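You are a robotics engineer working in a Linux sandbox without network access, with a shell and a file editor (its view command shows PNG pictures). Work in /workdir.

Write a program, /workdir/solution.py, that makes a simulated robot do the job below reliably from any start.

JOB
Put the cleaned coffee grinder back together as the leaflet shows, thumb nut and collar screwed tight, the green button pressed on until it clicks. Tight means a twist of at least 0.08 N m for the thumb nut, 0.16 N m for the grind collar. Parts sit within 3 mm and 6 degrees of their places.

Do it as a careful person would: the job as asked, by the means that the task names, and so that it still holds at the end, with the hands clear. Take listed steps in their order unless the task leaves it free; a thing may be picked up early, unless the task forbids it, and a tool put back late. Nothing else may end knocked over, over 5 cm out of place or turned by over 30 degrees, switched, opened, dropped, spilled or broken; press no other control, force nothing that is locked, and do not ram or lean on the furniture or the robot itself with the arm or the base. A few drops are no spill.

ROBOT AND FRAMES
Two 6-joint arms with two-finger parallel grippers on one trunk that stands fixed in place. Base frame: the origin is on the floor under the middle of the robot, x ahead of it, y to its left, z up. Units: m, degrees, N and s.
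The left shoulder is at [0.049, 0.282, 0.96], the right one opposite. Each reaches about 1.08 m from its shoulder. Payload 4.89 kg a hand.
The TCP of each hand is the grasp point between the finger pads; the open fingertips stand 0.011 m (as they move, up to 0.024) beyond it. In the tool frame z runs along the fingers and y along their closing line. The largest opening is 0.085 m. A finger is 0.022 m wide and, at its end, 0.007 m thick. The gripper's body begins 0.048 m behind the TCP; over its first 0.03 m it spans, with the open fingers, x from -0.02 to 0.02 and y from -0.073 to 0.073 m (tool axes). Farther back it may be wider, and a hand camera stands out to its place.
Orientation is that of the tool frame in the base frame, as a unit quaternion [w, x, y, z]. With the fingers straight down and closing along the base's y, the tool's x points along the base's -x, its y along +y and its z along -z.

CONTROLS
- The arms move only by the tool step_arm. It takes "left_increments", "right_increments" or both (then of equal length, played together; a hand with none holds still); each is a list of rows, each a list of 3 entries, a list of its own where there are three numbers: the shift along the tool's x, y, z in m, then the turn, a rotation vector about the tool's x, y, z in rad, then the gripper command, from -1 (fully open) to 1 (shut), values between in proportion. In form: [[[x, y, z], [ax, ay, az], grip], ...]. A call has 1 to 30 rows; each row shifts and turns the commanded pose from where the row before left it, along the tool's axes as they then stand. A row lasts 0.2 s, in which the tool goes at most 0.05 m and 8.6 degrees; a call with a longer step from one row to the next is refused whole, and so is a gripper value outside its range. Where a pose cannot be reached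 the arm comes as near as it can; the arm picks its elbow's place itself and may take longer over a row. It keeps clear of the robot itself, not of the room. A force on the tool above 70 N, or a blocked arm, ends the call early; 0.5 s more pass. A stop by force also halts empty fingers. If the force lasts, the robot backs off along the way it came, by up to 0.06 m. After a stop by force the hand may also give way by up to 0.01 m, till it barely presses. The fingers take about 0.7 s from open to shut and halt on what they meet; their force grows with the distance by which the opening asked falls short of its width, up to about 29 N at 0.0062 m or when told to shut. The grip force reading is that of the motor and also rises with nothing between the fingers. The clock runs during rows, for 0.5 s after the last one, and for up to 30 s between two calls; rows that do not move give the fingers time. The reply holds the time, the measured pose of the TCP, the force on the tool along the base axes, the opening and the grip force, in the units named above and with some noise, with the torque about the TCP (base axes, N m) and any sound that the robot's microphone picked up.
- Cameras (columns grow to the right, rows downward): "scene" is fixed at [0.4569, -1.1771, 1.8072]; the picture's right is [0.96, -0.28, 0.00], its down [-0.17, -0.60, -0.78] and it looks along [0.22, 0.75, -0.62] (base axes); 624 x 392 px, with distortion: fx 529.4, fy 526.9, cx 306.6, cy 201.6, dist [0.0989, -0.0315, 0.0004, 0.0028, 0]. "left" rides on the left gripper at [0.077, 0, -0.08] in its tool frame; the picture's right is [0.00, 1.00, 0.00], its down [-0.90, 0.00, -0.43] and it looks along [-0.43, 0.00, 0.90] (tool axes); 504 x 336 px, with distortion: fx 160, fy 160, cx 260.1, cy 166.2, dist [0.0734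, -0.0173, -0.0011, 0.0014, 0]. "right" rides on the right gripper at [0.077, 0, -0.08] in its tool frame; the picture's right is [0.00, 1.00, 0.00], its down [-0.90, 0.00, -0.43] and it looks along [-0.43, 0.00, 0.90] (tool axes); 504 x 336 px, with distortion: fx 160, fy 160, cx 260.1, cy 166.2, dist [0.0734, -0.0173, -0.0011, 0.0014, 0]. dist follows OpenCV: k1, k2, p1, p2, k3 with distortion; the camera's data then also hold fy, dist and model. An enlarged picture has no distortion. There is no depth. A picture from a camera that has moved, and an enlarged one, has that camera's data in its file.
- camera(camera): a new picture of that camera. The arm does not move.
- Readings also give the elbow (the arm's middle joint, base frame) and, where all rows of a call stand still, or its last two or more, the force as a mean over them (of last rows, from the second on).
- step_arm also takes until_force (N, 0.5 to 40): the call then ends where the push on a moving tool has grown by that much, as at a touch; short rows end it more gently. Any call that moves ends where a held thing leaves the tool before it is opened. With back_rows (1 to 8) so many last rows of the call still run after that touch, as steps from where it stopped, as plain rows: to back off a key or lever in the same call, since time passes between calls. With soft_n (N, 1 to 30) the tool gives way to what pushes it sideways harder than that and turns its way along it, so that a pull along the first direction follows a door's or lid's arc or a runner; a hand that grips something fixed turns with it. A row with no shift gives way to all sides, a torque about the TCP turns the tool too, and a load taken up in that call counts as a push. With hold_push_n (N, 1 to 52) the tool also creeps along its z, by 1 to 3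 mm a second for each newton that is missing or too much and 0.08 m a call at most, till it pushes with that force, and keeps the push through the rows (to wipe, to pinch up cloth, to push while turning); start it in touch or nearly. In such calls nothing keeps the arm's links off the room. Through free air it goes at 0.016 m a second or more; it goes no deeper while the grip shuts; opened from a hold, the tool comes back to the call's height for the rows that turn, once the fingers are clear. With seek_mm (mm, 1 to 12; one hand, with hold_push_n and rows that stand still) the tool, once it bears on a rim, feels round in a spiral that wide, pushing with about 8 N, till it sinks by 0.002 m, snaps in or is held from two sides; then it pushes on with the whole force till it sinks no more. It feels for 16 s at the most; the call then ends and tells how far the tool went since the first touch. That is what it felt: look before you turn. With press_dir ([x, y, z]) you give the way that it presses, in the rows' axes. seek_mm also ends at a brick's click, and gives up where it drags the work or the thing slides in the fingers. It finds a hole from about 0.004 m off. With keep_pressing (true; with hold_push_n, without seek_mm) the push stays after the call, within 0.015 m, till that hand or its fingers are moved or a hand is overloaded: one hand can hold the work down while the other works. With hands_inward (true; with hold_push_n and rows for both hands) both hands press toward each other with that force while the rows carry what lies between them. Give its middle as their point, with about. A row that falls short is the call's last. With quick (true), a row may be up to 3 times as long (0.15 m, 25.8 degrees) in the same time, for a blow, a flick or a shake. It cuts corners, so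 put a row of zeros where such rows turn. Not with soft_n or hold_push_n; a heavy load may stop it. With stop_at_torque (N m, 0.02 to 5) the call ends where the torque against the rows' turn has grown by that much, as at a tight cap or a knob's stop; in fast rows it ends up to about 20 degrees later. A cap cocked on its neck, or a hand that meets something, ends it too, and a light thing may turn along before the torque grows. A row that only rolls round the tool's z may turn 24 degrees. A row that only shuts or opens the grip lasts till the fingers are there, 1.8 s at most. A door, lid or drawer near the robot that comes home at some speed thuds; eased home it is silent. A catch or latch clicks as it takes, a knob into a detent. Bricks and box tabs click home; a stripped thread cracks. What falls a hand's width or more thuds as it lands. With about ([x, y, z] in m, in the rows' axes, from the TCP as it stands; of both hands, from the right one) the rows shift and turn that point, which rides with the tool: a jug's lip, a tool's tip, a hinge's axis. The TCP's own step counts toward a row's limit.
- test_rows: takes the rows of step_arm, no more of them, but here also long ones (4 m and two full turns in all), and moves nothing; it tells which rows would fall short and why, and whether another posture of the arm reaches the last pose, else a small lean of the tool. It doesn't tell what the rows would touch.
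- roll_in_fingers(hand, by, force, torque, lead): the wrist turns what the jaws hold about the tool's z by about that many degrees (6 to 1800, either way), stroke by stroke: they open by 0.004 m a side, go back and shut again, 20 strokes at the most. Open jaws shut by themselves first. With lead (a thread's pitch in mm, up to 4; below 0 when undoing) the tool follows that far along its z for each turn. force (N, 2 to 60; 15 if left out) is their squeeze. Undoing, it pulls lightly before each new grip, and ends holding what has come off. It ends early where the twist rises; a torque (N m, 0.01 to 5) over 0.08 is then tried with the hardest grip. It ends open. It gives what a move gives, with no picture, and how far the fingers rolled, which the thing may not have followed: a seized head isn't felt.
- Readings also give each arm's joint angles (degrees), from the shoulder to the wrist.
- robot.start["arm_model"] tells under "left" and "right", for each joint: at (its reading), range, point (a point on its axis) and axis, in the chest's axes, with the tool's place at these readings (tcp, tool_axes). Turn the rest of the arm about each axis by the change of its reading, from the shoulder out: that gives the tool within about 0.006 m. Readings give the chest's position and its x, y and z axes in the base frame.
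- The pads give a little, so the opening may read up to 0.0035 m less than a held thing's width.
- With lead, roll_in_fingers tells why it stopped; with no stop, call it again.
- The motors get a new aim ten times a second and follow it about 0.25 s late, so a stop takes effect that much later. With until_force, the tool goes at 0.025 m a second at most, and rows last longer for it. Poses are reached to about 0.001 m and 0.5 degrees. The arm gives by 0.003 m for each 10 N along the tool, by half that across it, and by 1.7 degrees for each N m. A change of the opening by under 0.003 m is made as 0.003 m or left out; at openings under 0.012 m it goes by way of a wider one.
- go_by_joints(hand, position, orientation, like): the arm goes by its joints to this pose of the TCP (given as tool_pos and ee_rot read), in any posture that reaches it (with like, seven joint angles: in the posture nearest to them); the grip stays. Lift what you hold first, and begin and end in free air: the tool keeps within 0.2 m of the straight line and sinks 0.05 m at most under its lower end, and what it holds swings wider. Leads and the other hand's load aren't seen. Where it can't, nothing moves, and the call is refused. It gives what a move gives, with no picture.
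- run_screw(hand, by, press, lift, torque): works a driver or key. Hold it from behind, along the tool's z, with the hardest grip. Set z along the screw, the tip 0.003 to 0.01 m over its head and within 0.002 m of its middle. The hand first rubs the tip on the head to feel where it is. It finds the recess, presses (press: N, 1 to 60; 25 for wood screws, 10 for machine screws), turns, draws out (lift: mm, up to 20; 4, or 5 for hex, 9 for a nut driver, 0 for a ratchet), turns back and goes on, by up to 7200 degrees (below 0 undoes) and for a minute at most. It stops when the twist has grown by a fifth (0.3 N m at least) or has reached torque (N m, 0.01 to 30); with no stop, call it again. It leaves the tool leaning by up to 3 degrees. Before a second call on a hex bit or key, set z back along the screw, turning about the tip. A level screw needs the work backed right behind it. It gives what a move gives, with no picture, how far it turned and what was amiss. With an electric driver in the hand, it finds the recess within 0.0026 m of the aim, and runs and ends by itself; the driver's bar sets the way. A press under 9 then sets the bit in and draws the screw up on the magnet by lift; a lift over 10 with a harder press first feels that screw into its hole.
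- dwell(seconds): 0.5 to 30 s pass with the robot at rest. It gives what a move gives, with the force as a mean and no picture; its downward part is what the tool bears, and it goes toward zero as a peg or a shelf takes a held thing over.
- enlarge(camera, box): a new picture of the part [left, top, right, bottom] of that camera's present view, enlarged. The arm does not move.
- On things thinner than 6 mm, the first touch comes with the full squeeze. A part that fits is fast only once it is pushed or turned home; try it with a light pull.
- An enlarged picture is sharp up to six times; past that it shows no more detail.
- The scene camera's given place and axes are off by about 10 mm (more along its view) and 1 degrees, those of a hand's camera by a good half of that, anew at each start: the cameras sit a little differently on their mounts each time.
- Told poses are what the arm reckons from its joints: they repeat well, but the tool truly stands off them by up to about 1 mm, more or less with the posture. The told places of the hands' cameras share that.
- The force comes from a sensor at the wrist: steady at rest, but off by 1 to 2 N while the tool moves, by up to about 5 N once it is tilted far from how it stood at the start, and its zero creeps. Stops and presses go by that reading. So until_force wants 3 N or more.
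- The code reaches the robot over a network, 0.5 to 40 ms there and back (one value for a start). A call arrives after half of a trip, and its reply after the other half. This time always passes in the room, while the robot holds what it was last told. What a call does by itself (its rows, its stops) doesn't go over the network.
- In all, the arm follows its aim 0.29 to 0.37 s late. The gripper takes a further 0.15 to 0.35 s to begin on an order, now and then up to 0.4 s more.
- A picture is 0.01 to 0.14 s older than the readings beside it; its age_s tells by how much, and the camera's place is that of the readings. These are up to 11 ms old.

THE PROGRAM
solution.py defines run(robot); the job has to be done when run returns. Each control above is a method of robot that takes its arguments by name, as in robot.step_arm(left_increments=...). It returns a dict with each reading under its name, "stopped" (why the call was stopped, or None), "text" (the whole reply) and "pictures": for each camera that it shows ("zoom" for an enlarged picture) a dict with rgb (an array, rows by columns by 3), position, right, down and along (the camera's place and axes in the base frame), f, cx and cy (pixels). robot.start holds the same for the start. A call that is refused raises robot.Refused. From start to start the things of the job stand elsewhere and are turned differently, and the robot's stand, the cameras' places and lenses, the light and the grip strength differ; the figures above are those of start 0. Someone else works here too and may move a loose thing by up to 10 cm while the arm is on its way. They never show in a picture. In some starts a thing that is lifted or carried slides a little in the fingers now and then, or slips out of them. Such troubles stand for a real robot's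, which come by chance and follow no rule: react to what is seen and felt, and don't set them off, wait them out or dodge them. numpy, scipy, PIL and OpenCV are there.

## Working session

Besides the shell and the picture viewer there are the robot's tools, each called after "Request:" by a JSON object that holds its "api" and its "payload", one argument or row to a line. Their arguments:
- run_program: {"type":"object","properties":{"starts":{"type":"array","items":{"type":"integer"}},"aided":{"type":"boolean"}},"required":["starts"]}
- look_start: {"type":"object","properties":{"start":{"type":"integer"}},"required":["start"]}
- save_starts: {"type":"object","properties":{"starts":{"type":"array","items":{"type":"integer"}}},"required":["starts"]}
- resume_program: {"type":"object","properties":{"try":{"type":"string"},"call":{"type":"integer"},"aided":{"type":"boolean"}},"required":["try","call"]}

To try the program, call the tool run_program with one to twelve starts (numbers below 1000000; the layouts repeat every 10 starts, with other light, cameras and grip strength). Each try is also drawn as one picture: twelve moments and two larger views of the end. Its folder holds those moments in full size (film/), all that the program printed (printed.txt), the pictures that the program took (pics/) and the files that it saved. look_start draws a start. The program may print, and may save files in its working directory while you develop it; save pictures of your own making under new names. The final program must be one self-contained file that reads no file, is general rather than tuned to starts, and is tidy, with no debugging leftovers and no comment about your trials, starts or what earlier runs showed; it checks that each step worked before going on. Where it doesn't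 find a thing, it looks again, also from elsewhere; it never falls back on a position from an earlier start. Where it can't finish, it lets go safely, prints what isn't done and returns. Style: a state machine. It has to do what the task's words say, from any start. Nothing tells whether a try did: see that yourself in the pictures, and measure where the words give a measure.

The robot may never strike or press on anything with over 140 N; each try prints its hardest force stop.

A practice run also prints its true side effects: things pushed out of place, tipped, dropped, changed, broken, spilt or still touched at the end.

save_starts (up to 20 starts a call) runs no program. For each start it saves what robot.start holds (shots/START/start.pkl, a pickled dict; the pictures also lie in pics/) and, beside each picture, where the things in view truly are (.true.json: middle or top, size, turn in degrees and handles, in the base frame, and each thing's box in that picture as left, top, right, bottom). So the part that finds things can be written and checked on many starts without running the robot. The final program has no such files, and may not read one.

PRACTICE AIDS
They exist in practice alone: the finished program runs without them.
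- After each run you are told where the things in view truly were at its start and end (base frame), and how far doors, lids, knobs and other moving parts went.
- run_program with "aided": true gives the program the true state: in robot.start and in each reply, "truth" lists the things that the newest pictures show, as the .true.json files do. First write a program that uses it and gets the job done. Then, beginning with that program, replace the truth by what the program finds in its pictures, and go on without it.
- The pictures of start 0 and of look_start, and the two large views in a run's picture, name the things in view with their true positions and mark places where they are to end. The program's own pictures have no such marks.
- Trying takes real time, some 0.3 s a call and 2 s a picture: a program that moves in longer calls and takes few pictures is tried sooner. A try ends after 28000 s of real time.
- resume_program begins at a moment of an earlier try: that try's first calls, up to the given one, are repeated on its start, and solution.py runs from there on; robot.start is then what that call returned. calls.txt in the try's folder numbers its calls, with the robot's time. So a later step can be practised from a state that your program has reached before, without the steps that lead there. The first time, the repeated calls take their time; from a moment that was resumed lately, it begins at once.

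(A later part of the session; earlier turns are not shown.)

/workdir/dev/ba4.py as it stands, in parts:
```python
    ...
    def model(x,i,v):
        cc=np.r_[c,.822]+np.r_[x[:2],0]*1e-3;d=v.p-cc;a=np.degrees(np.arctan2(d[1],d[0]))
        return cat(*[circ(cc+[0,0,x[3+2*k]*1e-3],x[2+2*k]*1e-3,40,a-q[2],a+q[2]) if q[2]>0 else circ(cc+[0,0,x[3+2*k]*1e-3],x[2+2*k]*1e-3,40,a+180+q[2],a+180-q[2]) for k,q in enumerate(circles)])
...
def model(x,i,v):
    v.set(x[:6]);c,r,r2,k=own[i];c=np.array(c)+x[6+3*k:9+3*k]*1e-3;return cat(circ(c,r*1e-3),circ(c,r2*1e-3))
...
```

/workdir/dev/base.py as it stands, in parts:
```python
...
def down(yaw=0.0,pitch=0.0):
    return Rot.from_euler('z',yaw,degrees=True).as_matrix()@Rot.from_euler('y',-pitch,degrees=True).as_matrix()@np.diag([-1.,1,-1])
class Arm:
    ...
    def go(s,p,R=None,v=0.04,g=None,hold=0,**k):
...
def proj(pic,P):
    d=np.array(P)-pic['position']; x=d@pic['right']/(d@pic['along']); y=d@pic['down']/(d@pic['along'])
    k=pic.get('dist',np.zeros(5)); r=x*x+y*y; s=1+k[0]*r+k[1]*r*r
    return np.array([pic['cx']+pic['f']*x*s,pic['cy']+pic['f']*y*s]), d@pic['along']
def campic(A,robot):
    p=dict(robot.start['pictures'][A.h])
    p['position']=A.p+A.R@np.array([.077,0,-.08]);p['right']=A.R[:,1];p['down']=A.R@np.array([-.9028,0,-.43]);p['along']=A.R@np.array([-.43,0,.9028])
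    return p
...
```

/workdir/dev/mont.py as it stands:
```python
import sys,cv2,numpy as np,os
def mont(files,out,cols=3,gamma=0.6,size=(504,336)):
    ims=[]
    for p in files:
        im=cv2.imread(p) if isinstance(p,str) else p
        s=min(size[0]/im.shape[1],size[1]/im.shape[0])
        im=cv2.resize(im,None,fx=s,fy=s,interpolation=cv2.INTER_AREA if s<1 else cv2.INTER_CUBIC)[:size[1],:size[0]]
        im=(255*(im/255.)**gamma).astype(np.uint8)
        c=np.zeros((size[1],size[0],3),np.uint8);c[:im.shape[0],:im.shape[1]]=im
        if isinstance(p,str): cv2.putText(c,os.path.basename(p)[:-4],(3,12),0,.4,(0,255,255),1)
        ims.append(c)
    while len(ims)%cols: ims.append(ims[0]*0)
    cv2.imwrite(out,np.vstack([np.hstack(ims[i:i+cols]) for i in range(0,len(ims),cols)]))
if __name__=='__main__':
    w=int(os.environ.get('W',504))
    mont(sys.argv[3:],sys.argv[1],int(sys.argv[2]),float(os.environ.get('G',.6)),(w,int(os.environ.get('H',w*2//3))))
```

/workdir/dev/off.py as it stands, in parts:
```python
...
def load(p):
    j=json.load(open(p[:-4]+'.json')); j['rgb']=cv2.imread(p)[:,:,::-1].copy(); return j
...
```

View /tmp/a.jpg

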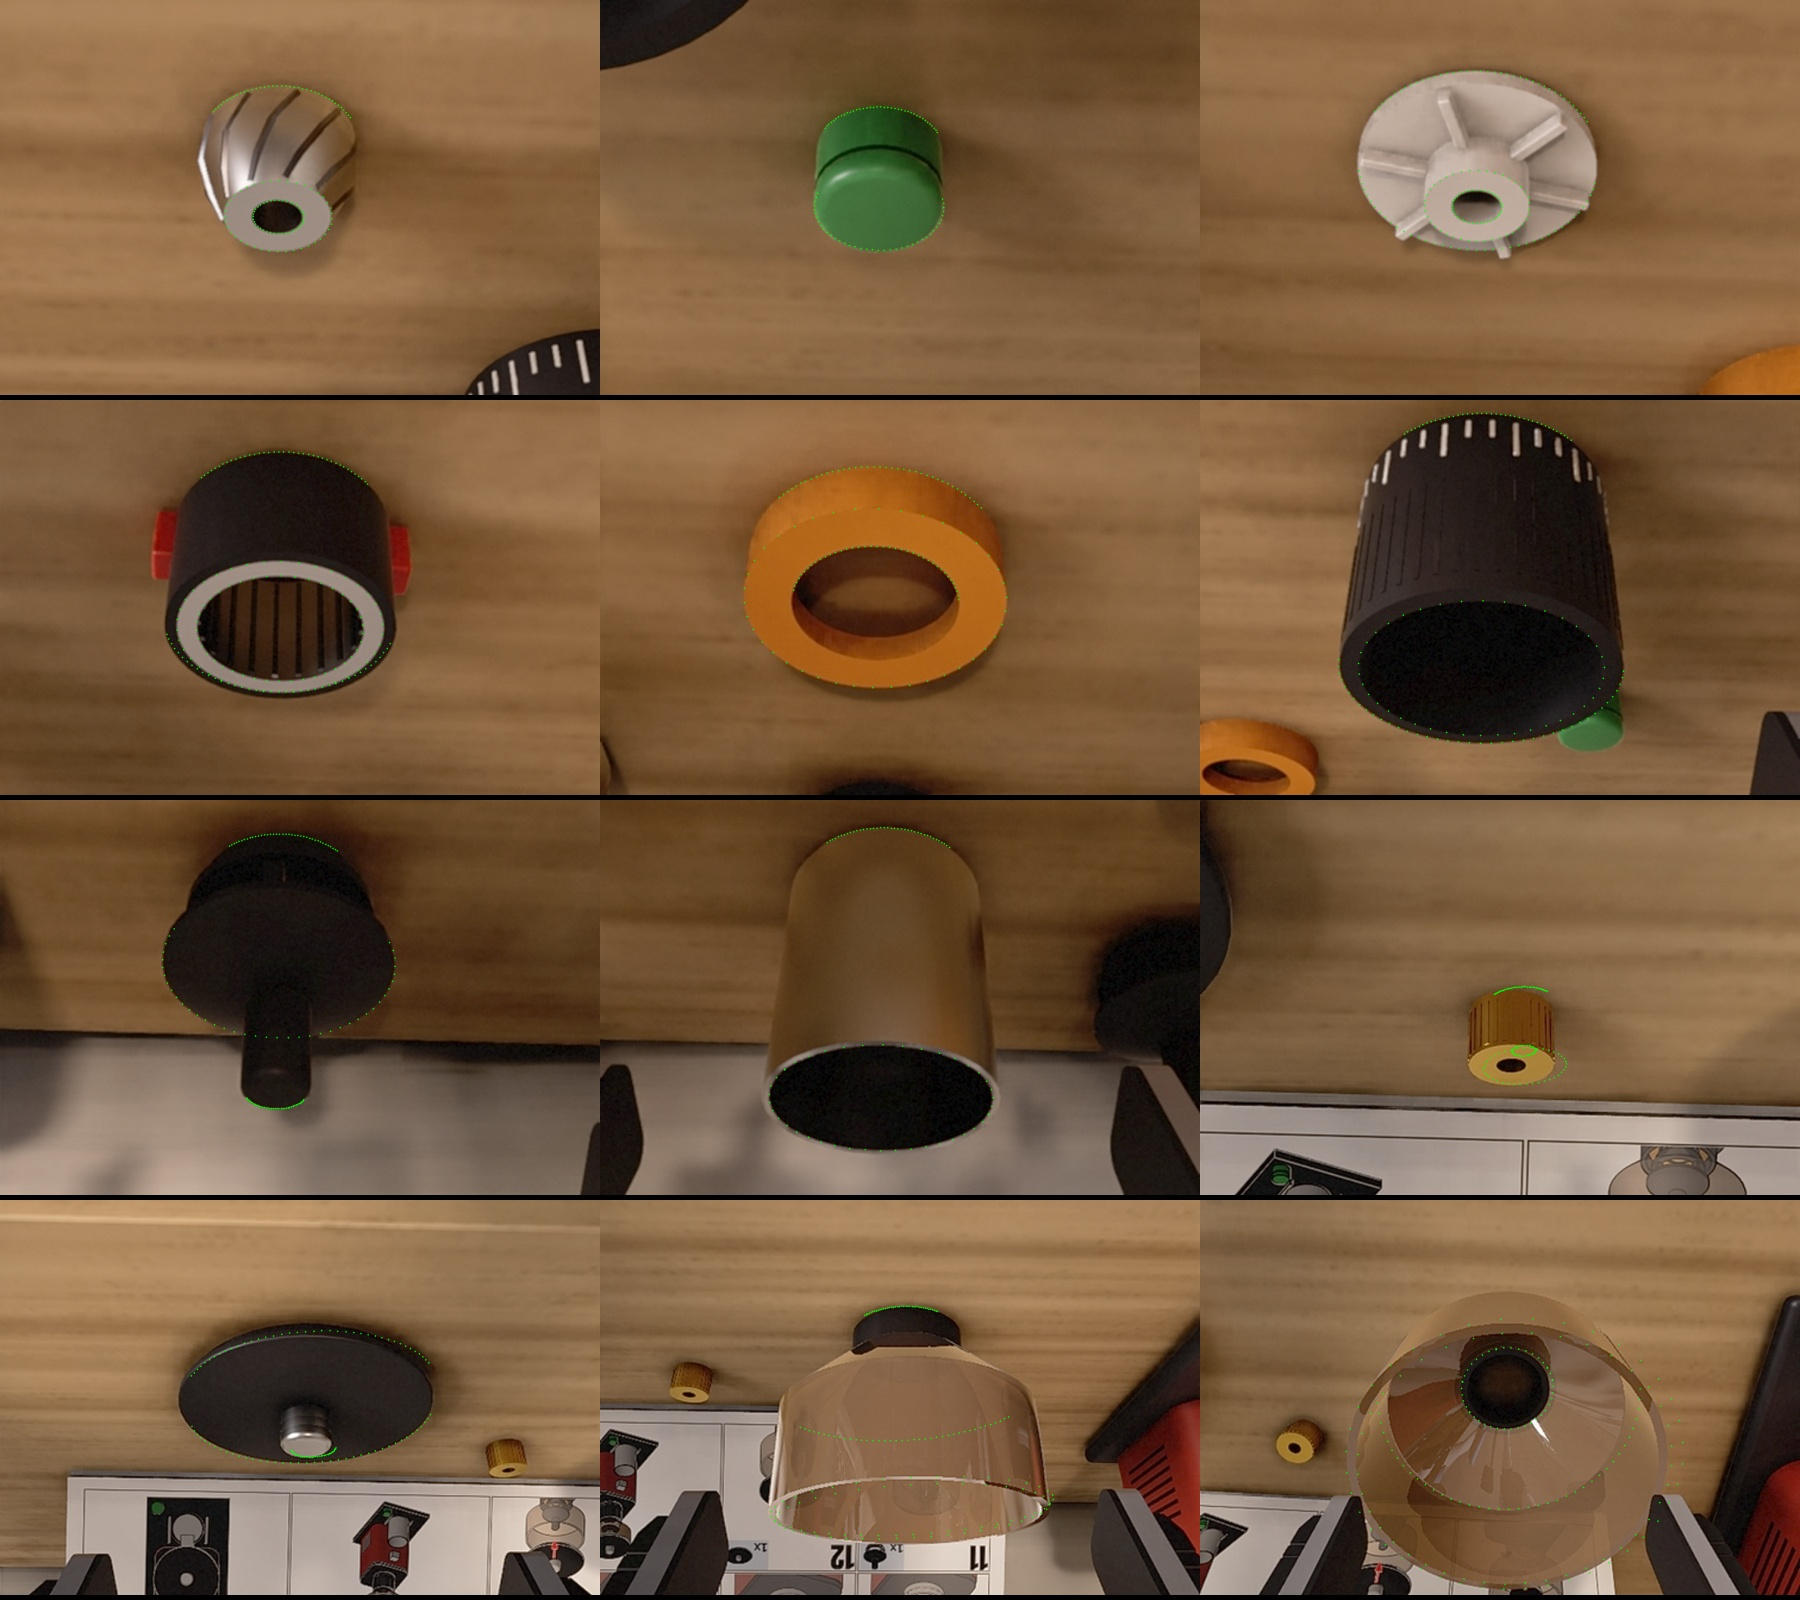

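```bash
cd /workdir
mkdir -p src; cat > src/10_base.py <<'E'
"""Puts the coffee grinder together in the order of its leaflet.

The hand cameras are calibrated on the fingers, the counter is surveyed, and then a
state machine takes each part through: plan, approach, grasp, carry, align, seat, check.
Lengths are in metres, angles in degrees; tables of dimensions are in millimetres.
"""
import itertools
from dataclasses import dataclass, field

import cv2
import numpy as np
from scipy.optimize import least_squares
from scipy.spatial.transform import Rotation

MM = 1e-3
UP = np.array([0.0, 0.0, 1.0])
COUNTER_HEIGHT = 0.822
FULL_OPENING = 0.085


# ---------------------------------------------------------------- geometry

def unit(v):
    return v / np.maximum(np.linalg.norm(v, axis=-1, keepdims=True), 1e-12)


def wrap(angle, period=360.0):
    return (angle + period / 2) % period - period / 2


def heading(v):
    return np.degrees(np.arctan2(v[..., 1], v[..., 0]))


def turn(axis, angle):
    """Rotation matrix, or a stack of them, about a coordinate axis."""
    vector = np.radians(np.asarray(angle, float))[..., None] * np.eye(3)["xyz".index(axis)]
    return Rotation.from_rotvec(vector).as_matrix()


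def tool_axes(yaw, lean):
    """Fingers down, tipped by `lean` about their level closing line to point towards `yaw`."""
    return turn("z", yaw) @ turn("y", -np.asarray(lean, float)) @ np.diag([-1.0, 1.0, -1.0])


@dataclass
class Frame:
    p: np.ndarray = field(default_factory=lambda: np.zeros(3))
    R: np.ndarray = field(default_factory=lambda: np.eye(3))

    def __matmul__(self, other):
        return Frame(self.out(other.p), self.R @ other.R)

    def out(self, points):
        return np.asarray(points) @ self.R.T + self.p

    def into(self, points):
        return (np.asarray(points) - self.p) @ self.R

    def inverse(self):
        return Frame(-self.p @ self.R, self.R.T)

    def shifted(self, by):
        return Frame(self.p + by, self.R)

    def nudged(self, change):
        """Shifted by change[:3] (mm) and turned by change[3:] (degrees), in the outer axes."""
        spin = Rotation.from_rotvec(np.radians(change[3:])).as_matrix()
        return Frame(self.p + change[:3] * MM, spin @ self.R)

    @property
    def yaw(self):
        return float(heading(self.R[:, 0]))

    @property
    def tilt(self):
        return float(np.degrees(np.arccos(np.clip(self.R[2, 2], -1, 1))))


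def grid(*axes):
    return np.stack(np.meshgrid(*axes, indexing="ij"), -1).reshape(-1, len(axes))


def span(half, step):
    count = int(round(half / step))
    return np.arange(-count, count + 1) * step


def fingertip_reach(opening):
    """How far the fingertips stand beyond the TCP: the fingers swing on a link."""
    link = 0.05715
    return 0.024 - link + np.sqrt(link ** 2 - (opening / 2 - 0.0058) ** 2)


class Kinematics:
    """Closed-form reach test for one arm in its elbow-up posture."""

    def __init__(self, model, chest):
        point, axis = np.array(model["point"]), np.array(model["axis"])
        self.base = point[0] + chest
        self.sideways = (point - point[0]) @ axis[1]
        in_plane = point - np.outer(self.sideways, axis[1])
        self.upper, self.fore, self.wrist = (
            np.linalg.norm(in_plane[b] - in_plane[a]) for a, b in ((1, 3), (3, 4), (5, 6)))
        self.hand = np.linalg.norm(model["tcp"] - point[6])

    def solve(self, p, R):
        """For stacks of tool poses: spare reach, pan, roll and the wrist's and elbow's places."""
        z = R[:, :, 2]
        centre = p - self.hand * z
        flat = np.linalg.norm((centre - self.base)[:, :2], axis=1)
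        pan = heading(centre - self.base) - np.degrees(np.arcsin(np.clip(self.sideways[6] / flat, -1, 1)))
        ahead, left = turn("z", pan)[:, :, 0], turn("z", pan)[:, :, 1]
        link = unit(np.cross(z, left))
        knuckle = centre - self.wrist * link
        out, rise = ((knuckle - self.base) * ahead).sum(1), knuckle[:, 2] - self.base[2]
        stretch = np.hypot(out, rise)
        bend = (self.upper ** 2 + stretch ** 2 - self.fore ** 2) / (2 * self.upper * stretch)
        slope = np.arctan2(rise, out) + np.arccos(np.clip(bend, -1, 1))
        elbow = self.base + self.upper * (np.cos(slope)[:, None] * ahead + np.sin(slope)[:, None] * UP)
        forearm_end = knuckle + (self.sideways[4] - self.sideways[5]) * left
        roll = np.degrees(np.arctan2(-(R[:, :, 1] * link).sum(1), -(R[:, :, 0] * link).sum(1)))
        spare = np.minimum(self.upper + self.fore - stretch, stretch - 0.25)
        return spare, pan, roll, (centre, knuckle, forearm_end, elbow)
E
cat > dev/collect.py <<'E'
def run(robot):
    T={t['name']:t for t in robot.start['truth']}
    A={'right':Arm(robot,'right'),'left':Arm(robot,'left')}
    D=[];TT=dict(T)
    def rec(tag,a,o):
        if o is None: return
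        for t in o['truth']: TT[t['name']]=t
        p=list(o['pictures'].values())[0]
        D.append((tag,a.h,p,{k:v for k,v in a.o.items() if k not in('pictures','truth','text')},list(o.keys())))
    def zoomc(a,P,rad):
        u,z=proj(campic(a,robot),P); h=min(168,max(28,160*rad/z)); w=h*1.5
        u=np.clip(u,[w,h],[504-w,336-h])
        return robot.enlarge(camera=a.h,box=[float(u[0]-w),float(u[1]-h),float(u[0]+w),float(u[1]+h)])
    b=np.array(T['grinder body']['centre'])
    for h,s in (('left',1),('right',-1)):
        a=A[h];a.go([.72,b[1]+s*.28,1.19],down(0,15),hold=2)
    for h,s in (('left',1),('right',-1)):
        a=A[h]
        for k in (-1,1): rec('finger',a,zoomc(a,a.p+a.R@[0,k*.046,-.008],.024))
        for x in (.68,.93):
            for k in (-1,1): rec('tile',a,zoomc(a,[x,a.p[1]+k*.17,.84],.15))
        rec('full',a,robot.camera(camera=h))
        rec('body',a,zoomc(a,b,.15))
    print(D[-1][4],TT.get('leaflet'))
    pickle.dump((D,TT,robot.start),open('data.pkl','wb'))
E
cat dev/base.py dev/collect.py > solution.py
```

```text
(no output)
```

Request:
{"api": "run_program", "payload": {
  "starts": [0,1,2,3,4,5,6,7,8,9],
  "aided": true
}}

```text
start 0: the program ran to its end; ended at 4 s after 18 calls; force stops 0; side effects: none; picture: runs/005_start0/film.png
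truly, at the start (base frame, m): grinder body middle [0.762, -0.008, 0.917], turned 81.0 degrees; paddle wheel middle [0.906, 0.119, 0.828], turned 94.0 degrees; cone burr middle [0.662, 0.183, 0.831], turned -159.0 degrees; ring burr middle [0.879, 0.443, 0.835], turned 49.0 degrees; gasket middle [0.847, 0.344, 0.827], turned -137.0 degrees; bean hopper middle [0.751, -0.294, 0.864], turned 88.0 degrees; finger guard middle [0.908, 0.214, 0.849], turned 73.0 degrees; hopper lid middle [0.81, -0.542, 0.836], turned -64.0 degrees; grounds cup middle [0.968, 0.05, 0.857], turned -6.0 degrees; thumb nut middle [0.837, -0.399, 0.829], turned 148.0 degrees; grind collar middle [0.7, 0.387, 0.847], turned -159.0 degrees; start button middle [0.758, 0.159, 0.829], turned 58.0 degrees
truly, at the end (base frame, m): grinder body middle [0.762, -0.008, 0.917], turned 81.0 degrees; paddle wheel middle [0.906, 0.119, 0.828], turned 94.0 degrees; cone burr middle [0.662, 0.183, 0.831], turned -159.0 degrees; ring burr middle [0.879, 0.443, 0.835], turned 49.0 degrees; gasket middle [0.847, 0.344, 0.827], turned -137.0 degrees; bean hopper middle [0.751, -0.294, 0.864], turned 88.0 degrees; finger guard middle [0.908, 0.214, 0.849], turned 73.0 degrees; hopper lid middle [0.81, -0.542, 0.836], turned -64.0 degrees; grounds cup middle [0.968, 0.05, 0.857], turned -6.0 degrees; thumb nut middle [0.837, -0.399, 0.829], turned 148.0 degrees; grind collar middle [0.7, 0.387, 0.847], turned -159.0 degrees; start button middle [0.758, 0.159, 0.829], turned 58.0 degrees; leaflet middle [0.974, -0.353, 0.955], turned -83.0 degrees
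['stopped', 'text', '2.44 times; it has an f, cx and cy of its own', 'truth', 'pictures'] {'name': 'leaflet', 'centre': [0.974, -0.353, 0.955], 'size': [0.42, 0.193, 0.265], 'yaw': -83.0, 'tilt': 0, 'foot_top_z': [0.822, 1.087]}

start 1: the program ran to its end; ended at 5 s after 18 calls; force stops 0; side effects: none; picture: runs/005_start1/film.png
truly, at the start (base frame, m): grinder body middle [0.789, -0.059, 0.917], turned -92.0 degrees; paddle wheel middle [0.82, 0.122, 0.828], turned -105.0 degrees; cone burr middle [0.684, 0.214, 0.831], turned 55.0 degrees; ring burr middle [0.744, 0.42, 0.835], turned 85.0 degrees; gasket middle [0.901, 0.197, 0.827], turned -33.0 degrees; bean hopper middle [0.731, -0.256, 0.864], turned 176.0 degrees; finger guard middle [0.996, 0.195, 0.849], turned 63.0 degrees; hopper lid middle [0.705, -0.476, 0.836], turned 166.0 degrees; grounds cup middle [0.964, 0.103, 0.857], turned -73.0 degrees; thumb nut middle [0.765, -0.368, 0.829], turned 34.0 degrees; grind collar middle [0.77, 0.286, 0.847], turned -44.0 degrees; start button middle [0.863, 0.32, 0.829], turned -4.0 degrees
truly, at the end (base frame, m): grinder body middle [0.789, -0.059, 0.917], turned -92.0 degrees; paddle wheel middle [0.82, 0.122, 0.828], turned -105.0 degrees; cone burr middle [0.684, 0.214, 0.831], turned 55.0 degrees; ring burr middle [0.744, 0.42, 0.835], turned 85.0 degrees; gasket middle [0.901, 0.197, 0.827], turned -33.0 degrees; bean hopper middle [0.731, -0.256, 0.864], turned 176.0 degrees; finger guard middle [0.996, 0.195, 0.849], turned 63.0 degrees; hopper lid middle [0.705, -0.476, 0.836], turned 166.0 degrees; grounds cup middle [0.964, 0.103, 0.857], turned -73.0 degrees; thumb nut middle [0.765, -0.368, 0.829],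 turned 34.0 degrees; grind collar middle [0.77, 0.286, 0.847], turned -44.0 degrees; start button middle [0.863, 0.32, 0.829], turned -4.0 degrees; leaflet middle [0.9, -0.412, 0.955], turned -94.0 degrees
['stopped', 'text', '2.54 times; it has an f, cx and cy of its own', 'truth', 'pictures'] {'name': 'leaflet', 'centre': [0.9, -0.412, 0.955], 'size': [0.42, 0.193, 0.265], 'yaw': -94.0, 'tilt': 0, 'foot_top_z': [0.822, 1.087]}

start 2: the program ran to its end; ended at 5 s after 18 calls; force stops 0; side effects: none; picture: runs/005_start2/film.png
truly, at the start (base frame, m): grinder body middle [0.82, -0.048, 0.917], turned -95.0 degrees; paddle wheel middle [0.73, 0.1, 0.828], turned 35.0 degrees; cone burr middle [0.805, 0.068, 0.831], turned -111.0 degrees; ring burr middle [0.876, 0.087, 0.835], turned -9.0 degrees; gasket middle [0.994, 0.011, 0.827], turned -77.0 degrees; bean hopper middle [0.711, -0.205, 0.864], turned -74.0 degrees; finger guard middle [0.746, 0.324, 0.849], turned -161.0 degrees; hopper lid middle [0.642, -0.528, 0.836], turned 164.0 degrees; grounds cup middle [1.001, 0.223, 0.857], turned -166.0 degrees; thumb nut middle [0.753, -0.358, 0.829], turned 104.0 degrees; grind collar middle [0.825, 0.235, 0.847], turned 112.0 degrees; start button middle [0.901, 0.177, 0.829], turned 84.0 degrees
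truly, at the end (base frame, m): grinder body middle [0.82, -0.048, 0.917], turned -95.0 degrees; paddle wheel middle [0.73, 0.1, 0.828], turned 35.0 degrees; cone burr middle [0.805, 0.068, 0.831], turned -111.0 degrees; ring burr middle [0.876, 0.087, 0.835], turned -9.0 degrees; gasket middle [0.994, 0.011, 0.827], turned -77.0 degrees; bean hopper middle [0.711, -0.205, 0.864], turned -74.0 degrees; finger guard middle [0.746, 0.324, 0.849], turned -161.0 degrees; hopper lid middle [0.642, -0.528, 0.836], turned 164.0 degrees; grounds cup middle [1.001, 0.223, 0.857], turned -166.0 degrees; thumb nut middle [0.753, -0.358, 0.829], turned 104.0 degrees; grind collar middle [0.825, 0.235, 0.847], turned 112.0 degrees; start button middle [0.901, 0.177, 0.829], turned 84.0 degrees; leaflet middle [0.888, -0.402, 0.955], turned -100.0 degrees
['stopped', 'text', '2.66 times; it has an f, cx and cy of its own', 'truth', 'pictures'] {'name': 'leaflet', 'centre': [0.888, -0.402, 0.955], 'size': [0.42, 0.193, 0.265], 'yaw': -100.0, 'tilt': 0, 'foot_top_z': [0.822, 1.087]}

start 3: the program ran to its end; ended at 5 s after 18 calls; force stops 0; side effects: none; picture: runs/005_start3/film.png
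truly, at the start (base frame, m): grinder body middle [0.736, -0.103, 0.917], turned -98.0 degrees; paddle wheel middle [0.943, -0.124, 0.828], turned -55.0 degrees; cone burr middle [0.801, 0.029, 0.831], turned -63.0 degrees; ring burr middle [0.92, 0.197, 0.835], turned 102.0 degrees; gasket middle [0.771, 0.264, 0.827], turned -87.0 degrees; bean hopper middle [0.674, -0.278, 0.864], turned -85.0 degrees; finger guard middle [0.936, 0.083, 0.849], turned 27.0 degrees; hopper lid middle [0.62, -0.617, 0.836], turned 76.0 degrees; grounds cup middle [0.905, 0.333, 0.857], turned -126.0 degrees; thumb nut middle [0.626, -0.383, 0.829], turned 29.0 degrees; grind collar middle [0.652, 0.098, 0.847], turned -73.0 degrees; start button middle [0.728, 0.167, 0.829], turned 28.0 degrees
truly, at the end (base frame, m): grinder body middle [0.736, -0.103, 0.917], turned -98.0 degrees; paddle wheel middle [0.943, -0.124, 0.828], turned -55.0 degrees; cone burr middle [0.801, 0.029, 0.831], turned -63.0 degrees; ring burr middle [0.92, 0.197, 0.835], turned 102.0 degrees; gasket middle [0.771, 0.264, 0.827], turned -87.0 degrees; bean hopper middle [0.674, -0.278, 0.864], turned -85.0 degrees; finger guard middle [0.936, 0.083, 0.849], turned 27.0 degrees; hopper lid middle [0.62, -0.617, 0.836], turned 76.0 degrees; grounds cup middle [0.905, 0.333, 0.857], turned -126.0 degrees; thumb nut middle [0.626, -0.383, 0.829], turned 29.0 degrees; grind collar middle [0.652, 0.098, 0.847], turned -73.0 degrees; start button middle [0.728, 0.167, 0.829], turned 28.0 degrees; leaflet middle [0.859, -0.486, 0.955], turned -97.0 degrees
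['stopped', 'text', '2.34 times; it has an f, cx and cy of its own', 'truth', 'pictures'] {'name': 'leaflet', 'centre': [0.859, -0.486, 0.955], 'size': [0.42, 0.193, 0.265], 'yaw': -97.0, 'tilt': 0, 'foot_top_z': [0.822, 1.087]}

start 4: the program ran to its end; ended at 6 s after 18 calls; force stops 0; side effects: none; picture: runs/005_start4/film.png
truly, at the start (base frame, m): grinder body middle [0.793, 0.203, 0.917], turned -82.0 degrees; paddle wheel middle [0.98, 0.251, 0.828], turned 77.0 degrees; cone burr middle [0.732, 0.579, 0.831], turned -163.0 degrees; ring burr middle [0.598, 0.583, 0.835], turned -4.0 degrees; gasket middle [0.637, 0.33, 0.827], turned -74.0 degrees; bean hopper middle [0.736, 0.014, 0.864], turned -65.0 degrees; finger guard middle [0.733, 0.345, 0.849], turned 144.0 degrees; hopper lid middle [0.77, -0.127, 0.836], turned -72.0 degrees; grounds cup middle [0.683, 0.436, 0.857], turned -57.0 degrees; thumb nut middle [0.861, -0.207, 0.829], turned -106.0 degrees; grind collar middle [0.848, 0.365, 0.847], turned 49.0 degrees; start button middle [0.776, 0.495, 0.829], turned 120.0 degrees
truly, at the end (base frame, m): grinder body middle [0.793, 0.203, 0.917], turned -82.0 degrees; paddle wheel middle [0.98, 0.251, 0.828], turned 77.0 degrees; cone burr middle [0.732, 0.579, 0.831], turned -163.0 degrees; ring burr middle [0.598, 0.583, 0.835], turned -4.0 degrees; gasket middle [0.637, 0.33, 0.827], turned -74.0 degrees; bean hopper middle [0.736, 0.014, 0.864], turned -65.0 degrees; finger guard middle [0.733, 0.345, 0.849], turned 144.0 degrees; hopper lid middle [0.77, -0.127, 0.836], turned -72.0 degrees; grounds cup middle [0.683, 0.436, 0.857], turned -57.0 degrees; thumb nut middle [0.861, -0.207, 0.829],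 turned -106.0 degrees; grind collar middle [0.848, 0.365, 0.847], turned 49.0 degrees; start button middle [0.776, 0.495, 0.829], turned 120.0 degrees; leaflet middle [0.989, -0.085, 0.955], turned -77.0 degrees
['stopped', 'text', '2.55 times; it has an f, cx and cy of its own', 'truth', 'pictures'] {'name': 'leaflet', 'centre': [0.989, -0.085, 0.955], 'size': [0.42, 0.193, 0.265], 'yaw': -77.0, 'tilt': 0, 'foot_top_z': [0.822, 1.087]}

start 5: the program ran to its end; ended at 6 s after 18 calls; force stops 0; side effects: none; picture: runs/005_start5/film.png
truly, at the start (base frame, m): grinder body middle [0.795, -0.243, 0.917], turned 82.0 degrees; paddle wheel middle [0.843, 0.034, 0.828], turned 123.0 degrees; cone burr middle [0.806, 0.219, 0.831], turned 40.0 degrees; ring burr middle [0.823, -0.085, 0.835], turned 165.0 degrees; gasket middle [1.014, -0.002, 0.827], turned -164.0 degrees; bean hopper middle [0.677, -0.461, 0.864], turned 69.0 degrees; finger guard middle [0.727, 0.148, 0.849], turned 75.0 degrees; hopper lid middle [0.627, -0.636, 0.836], turned 177.0 degrees; grounds cup middle [0.907, -0.099, 0.857], turned 96.0 degrees; thumb nut middle [0.662, -0.198, 0.829], turned -79.0 degrees; grind collar middle [0.984, 0.194, 0.847], turned -129.0 degrees; start button middle [0.846, -0.033, 0.829], turned -164.0 degrees
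truly, at the end (base frame, m): grinder body middle [0.795, -0.243, 0.917], turned 82.0 degrees; paddle wheel middle [0.843, 0.034, 0.828], turned 123.0 degrees; cone burr middle [0.806, 0.219, 0.831], turned 40.0 degrees; ring burr middle [0.823, -0.085, 0.835], turned 165.0 degrees; gasket middle [1.014, -0.002, 0.827], turned -164.0 degrees; bean hopper middle [0.677, -0.461, 0.864], turned 69.0 degrees; finger guard middle [0.727, 0.148, 0.849], turned 75.0 degrees; hopper lid middle [0.627, -0.636, 0.836], turned 177.0 degrees; grounds cup middle [0.907, -0.099, 0.857], turned 96.0 degrees; thumb nut middle [0.662, -0.198, 0.829], turned -79.0 degrees; grind collar middle [0.984, 0.194, 0.847], turned -129.0 degrees; start button middle [0.846, -0.033, 0.829], turned -164.0 degrees; leaflet middle [0.848, -0.613, 0.955], turned -104.0 degrees
['stopped', 'text', '2.57 times; it has an f, cx and cy of its own', 'truth', 'pictures'] {'name': 'leaflet', 'centre': [0.848, -0.613, 0.955], 'size': [0.42, 0.193, 0.265], 'yaw': -104.0, 'tilt': 0, 'foot_top_z': [0.822, 1.087]}

start 6: the program ran to its end; ended at 5 s after 18 calls; force stops 0; side effects: none; picture: runs/005_start6/film.png
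truly, at the start (base frame, m): grinder body middle [0.797, 0.066, 0.917], turned -66.0 degrees; paddle wheel middle [0.969, 0.019, 0.828], turned 29.0 degrees; cone burr middle [0.967, 0.297, 0.831], turned 85.0 degrees; ring burr middle [0.741, 0.369, 0.835], turned 162.0 degrees; gasket middle [0.827, 0.416, 0.827], turned 29.0 degrees; bean hopper middle [0.735, -0.186, 0.864], turned -103.0 degrees; finger guard middle [0.916, 0.439, 0.849], turned -167.0 degrees; hopper lid middle [0.772, -0.511, 0.836], turned -72.0 degrees; grounds cup middle [0.849, 0.29, 0.857], turned 43.0 degrees; thumb nut middle [0.67, -0.088, 0.829], turned -66.0 degrees; grind collar middle [0.968, 0.15, 0.847], turned 94.0 degrees; start button middle [0.647, 0.012, 0.829], turned -134.0 degrees; top workshop drawer middle [0.694, 0.456, 0.693], slid to 0.0 (shut 0.0, open 0.306)
truly, at the end (base frame, m): grinder body middle [0.797, 0.066, 0.917], turned -66.0 degrees; paddle wheel middle [0.969, 0.019, 0.828], turned 29.0 degrees; cone burr middle [0.967, 0.297, 0.831], turned 85.0 degrees; ring burr middle [0.741, 0.369, 0.835], turned 162.0 degrees; gasket middle [0.827, 0.416, 0.827], turned 29.0 degrees; bean hopper middle [0.735, -0.186, 0.864], turned -103.0 degrees; finger guard middle [0.916, 0.439, 0.849], turned -167.0 degrees; hopper lid middle [0.772, -0.511, 0.836], turned -72.0 degrees; grounds cup middle [0.849, 0.29, 0.857], turned 43.0 degrees; thumb nut middle [0.67, -0.088, 0.829], turned -66.0 degrees; grind collar middle [0.968, 0.15, 0.847], turned 94.0 degrees; start button middle [0.647, 0.012, 0.829], turned -134.0 degrees; leaflet middle [0.955, -0.283, 0.955], turned -83.0 degrees
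truly, parts that move: top workshop drawer slides from 0 (shut) to 306 (open) mm: 0 at the start, 0 to 0 on the way, 0 at the end
['stopped', 'text', '2.58 times; it has an f, cx and cy of its own', 'truth', 'pictures'] {'name': 'leaflet', 'centre': [0.955, -0.283, 0.955], 'size': [0.42, 0.193, 0.265], 'yaw': -83.0, 'tilt': 0, 'foot_top_z': [0.822, 1.087]}

start 7: the program ran to its end; ended at 5 s after 18 calls; force stops 0; side effects: none; picture: runs/005_start7/film.png
truly, at the start (base frame, m): grinder body middle [0.818, -0.096, 0.917], turned -81.0 degrees; paddle wheel middle [0.744, 0.236, 0.828], turned -22.0 degrees; cone burr middle [0.714, 0.014, 0.831], turned 72.0 degrees; ring burr middle [0.78, 0.114, 0.835], turned -18.0 degrees; gasket middle [1.005, 0.001, 0.827], turned 114.0 degrees; bean hopper middle [0.758, -0.268, 0.864], turned -18.0 degrees; finger guard middle [0.902, 0.344, 0.849], turned -34.0 degrees; hopper lid middle [0.836, -0.596, 0.836], turned -16.0 degrees; grounds cup middle [0.959, 0.13, 0.857], turned 103.0 degrees; thumb nut middle [0.819, -0.395, 0.829], turned -174.0 degrees; grind collar middle [0.749, 0.347, 0.847], turned -131.0 degrees; start button middle [0.719, 0.167, 0.829], turned 24.0 degrees
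truly, at the end (base frame, m): grinder body middle [0.818, -0.096, 0.917], turned -81.0 degrees; paddle wheel middle [0.744, 0.236, 0.828], turned -22.0 degrees; cone burr middle [0.714, 0.014, 0.831], turned 72.0 degrees; ring burr middle [0.78, 0.114, 0.835], turned -18.0 degrees; gasket middle [1.005, 0.001, 0.827], turned 114.0 degrees; bean hopper middle [0.758, -0.268, 0.864], turned -18.0 degrees; finger guard middle [0.902, 0.344, 0.849], turned -34.0 degrees; hopper lid middle [0.836, -0.596, 0.836], turned -16.0 degrees; grounds cup middle [0.959, 0.13, 0.857], turned 103.0 degrees; thumb nut middle [0.819, -0.395, 0.829], turned -174.0 degrees; grind collar middle [0.749, 0.347, 0.847], turned -131.0 degrees; start button middle [0.719, 0.167, 0.829], turned 24.0 degrees; leaflet middle [1.003, -0.413, 0.955], turned -80.0 degrees
['stopped', 'text', '2.67 times; it has an f, cx and cy of its own', 'truth', 'pictures'] {'name': 'leaflet', 'centre': [1.003, -0.413, 0.955], 'size': [0.42, 0.193, 0.265], 'yaw': -80.0, 'tilt': 0, 'foot_top_z': [0.822, 1.087]}

start 8: the program ran to its end; ended at 4 s after 18 calls; force stops 0; side effects: none; picture: runs/005_start8/film.png
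truly, at the start (base frame, m): grinder body middle [0.809, 0.144, 0.917], turned 96.0 degrees; paddle wheel middle [0.74, 0.367, 0.828], turned 87.0 degrees; cone burr middle [0.718, 0.494, 0.831], turned -156.0 degrees; ring burr middle [0.859, 0.337, 0.835], turned 136.0 degrees; gasket middle [0.809, 0.595, 0.827], turned 151.0 degrees; bean hopper middle [0.765, -0.041, 0.864], turned -73.0 degrees; finger guard middle [0.756, 0.274, 0.849], turned -124.0 degrees; hopper lid middle [0.752, -0.259, 0.836], turned 72.0 degrees; grounds cup middle [1.018, 0.26, 0.857], turned 5.0 degrees; thumb nut middle [0.775, -0.144, 0.829], turned -30.0 degrees; grind collar middle [0.803, 0.48, 0.847], turned -19.0 degrees; start button middle [0.952, 0.391, 0.829], turned -126.0 degrees
truly, at the end (base frame, m): grinder body middle [0.809, 0.144, 0.917], turned 96.0 degrees; paddle wheel middle [0.74, 0.367, 0.828], turned 87.0 degrees; cone burr middle [0.718, 0.494, 0.831], turned -156.0 degrees; ring burr middle [0.859, 0.337, 0.835], turned 136.0 degrees; gasket middle [0.809, 0.595, 0.827], turned 151.0 degrees; bean hopper middle [0.765, -0.041, 0.864], turned -73.0 degrees; finger guard middle [0.756, 0.274, 0.849], turned -124.0 degrees; hopper lid middle [0.752, -0.259, 0.836], turned 72.0 degrees; grounds cup middle [1.018, 0.26, 0.857], turned 5.0 degrees; thumb nut middle [0.775, -0.144, 0.829], turned -30.0 degrees; grind collar middle [0.803, 0.48, 0.847], turned -19.0 degrees; start button middle [0.952, 0.391, 0.829], turned -126.0 degrees; leaflet middle [0.991, -0.188, 0.955], turned -86.0 degrees
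['stopped', 'text', '2.61 times; it has an f, cx and cy of its own', 'truth', 'pictures'] {'name': 'leaflet', 'centre': [0.991, -0.188, 0.955], 'size': [0.42, 0.193, 0.265], 'yaw': -86.0, 'tilt': 0, 'foot_top_z': [0.822, 1.087]}

start 9: the program ran to its end; ended at 5 s after 18 calls; force stops 0; side effects: none; picture: runs/005_start9/film.png
truly, at the start (base frame, m): grinder body middle [0.864, 0.03, 0.917], turned 59.0 degrees; paddle wheel middle [0.645, 0.296, 0.828], turned -55.0 degrees; cone burr middle [0.717, 0.486, 0.831], turned -46.0 degrees; ring burr middle [0.726, 0.236, 0.835], turned 75.0 degrees; gasket middle [0.851, 0.297, 0.827], turned 149.0 degrees; bean hopper middle [0.703, -0.193, 0.864], turned 165.0 degrees; finger guard middle [0.802, 0.373, 0.849], turned 90.0 degrees; hopper lid middle [0.698, -0.476, 0.836], turned -121.0 degrees; grounds cup middle [0.867, 0.196, 0.857], turned 35.0 degrees; thumb nut middle [0.683, -0.318, 0.829], turned -105.0 degrees; grind collar middle [0.956, 0.346, 0.847], turned 174.0 degrees; start button middle [0.661, 0.105, 0.829], turned 74.0 degrees
truly, at the end (base frame, m): grinder body middle [0.864, 0.03, 0.917], turned 59.0 degrees; paddle wheel middle [0.645, 0.296, 0.828], turned -55.0 degrees; cone burr middle [0.717, 0.486, 0.831], turned -46.0 degrees; ring burr middle [0.726, 0.236, 0.835], turned 75.0 degrees; gasket middle [0.851, 0.297, 0.827], turned 149.0 degrees; bean hopper middle [0.703, -0.193, 0.864], turned 165.0 degrees; finger guard middle [0.802, 0.373, 0.849], turned 90.0 degrees; hopper lid middle [0.698, -0.476, 0.836], turned -121.0 degrees; grounds cup middle [0.867, 0.196, 0.857], turned 35.0 degrees; thumb nut middle [0.683, -0.318, 0.829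], turned -105.0 degrees; grind collar middle [0.956, 0.346, 0.847], turned 174.0 degrees; start button middle [0.661, 0.105, 0.829], turned 74.0 degrees; leaflet middle [0.913, -0.313, 0.955], turned -90.0 degrees
['stopped', 'text', '2.85 times; it has an f, cx and cy of its own', 'truth', 'pictures'] {'name': 'leaflet', 'centre': [0.913, -0.313, 0.955], 'size': [0.42, 0.193, 0.265], 'yaw': -90.0, 'tilt': 0, 'foot_top_z': [0.822, 1.087]}
```

```bash
cd /workdir; for s in 0 1 2 3 4 5 6 7 8 9; do cp runs/005_start$s/data.pkl keep/s$s.pkl; done; python3 - <<'E'
import pickle,sys,cv2,numpy as np
sys.path.insert(0,'dev')
from mont import mont
ims=[]
D,T,S=pickle.load(open('keep/s3.pkl','rb'))
ims=[d[2]['rgb'][:,:,::-1] for d in D]
mont(ims,'/tmp/a.jpg',4,1,(420,280))
ims=[]
for s in range(10):
    D,T,S=pickle.load(open(f'keep/s{s}.pkl','rb'))
    ims+=[D[i][2]['rgb'][:,:,::-1] for i in (4,11)]
mont(ims,'/tmp/b.jpg',4,1,(420,280))
E
```

```text
(no output)
```

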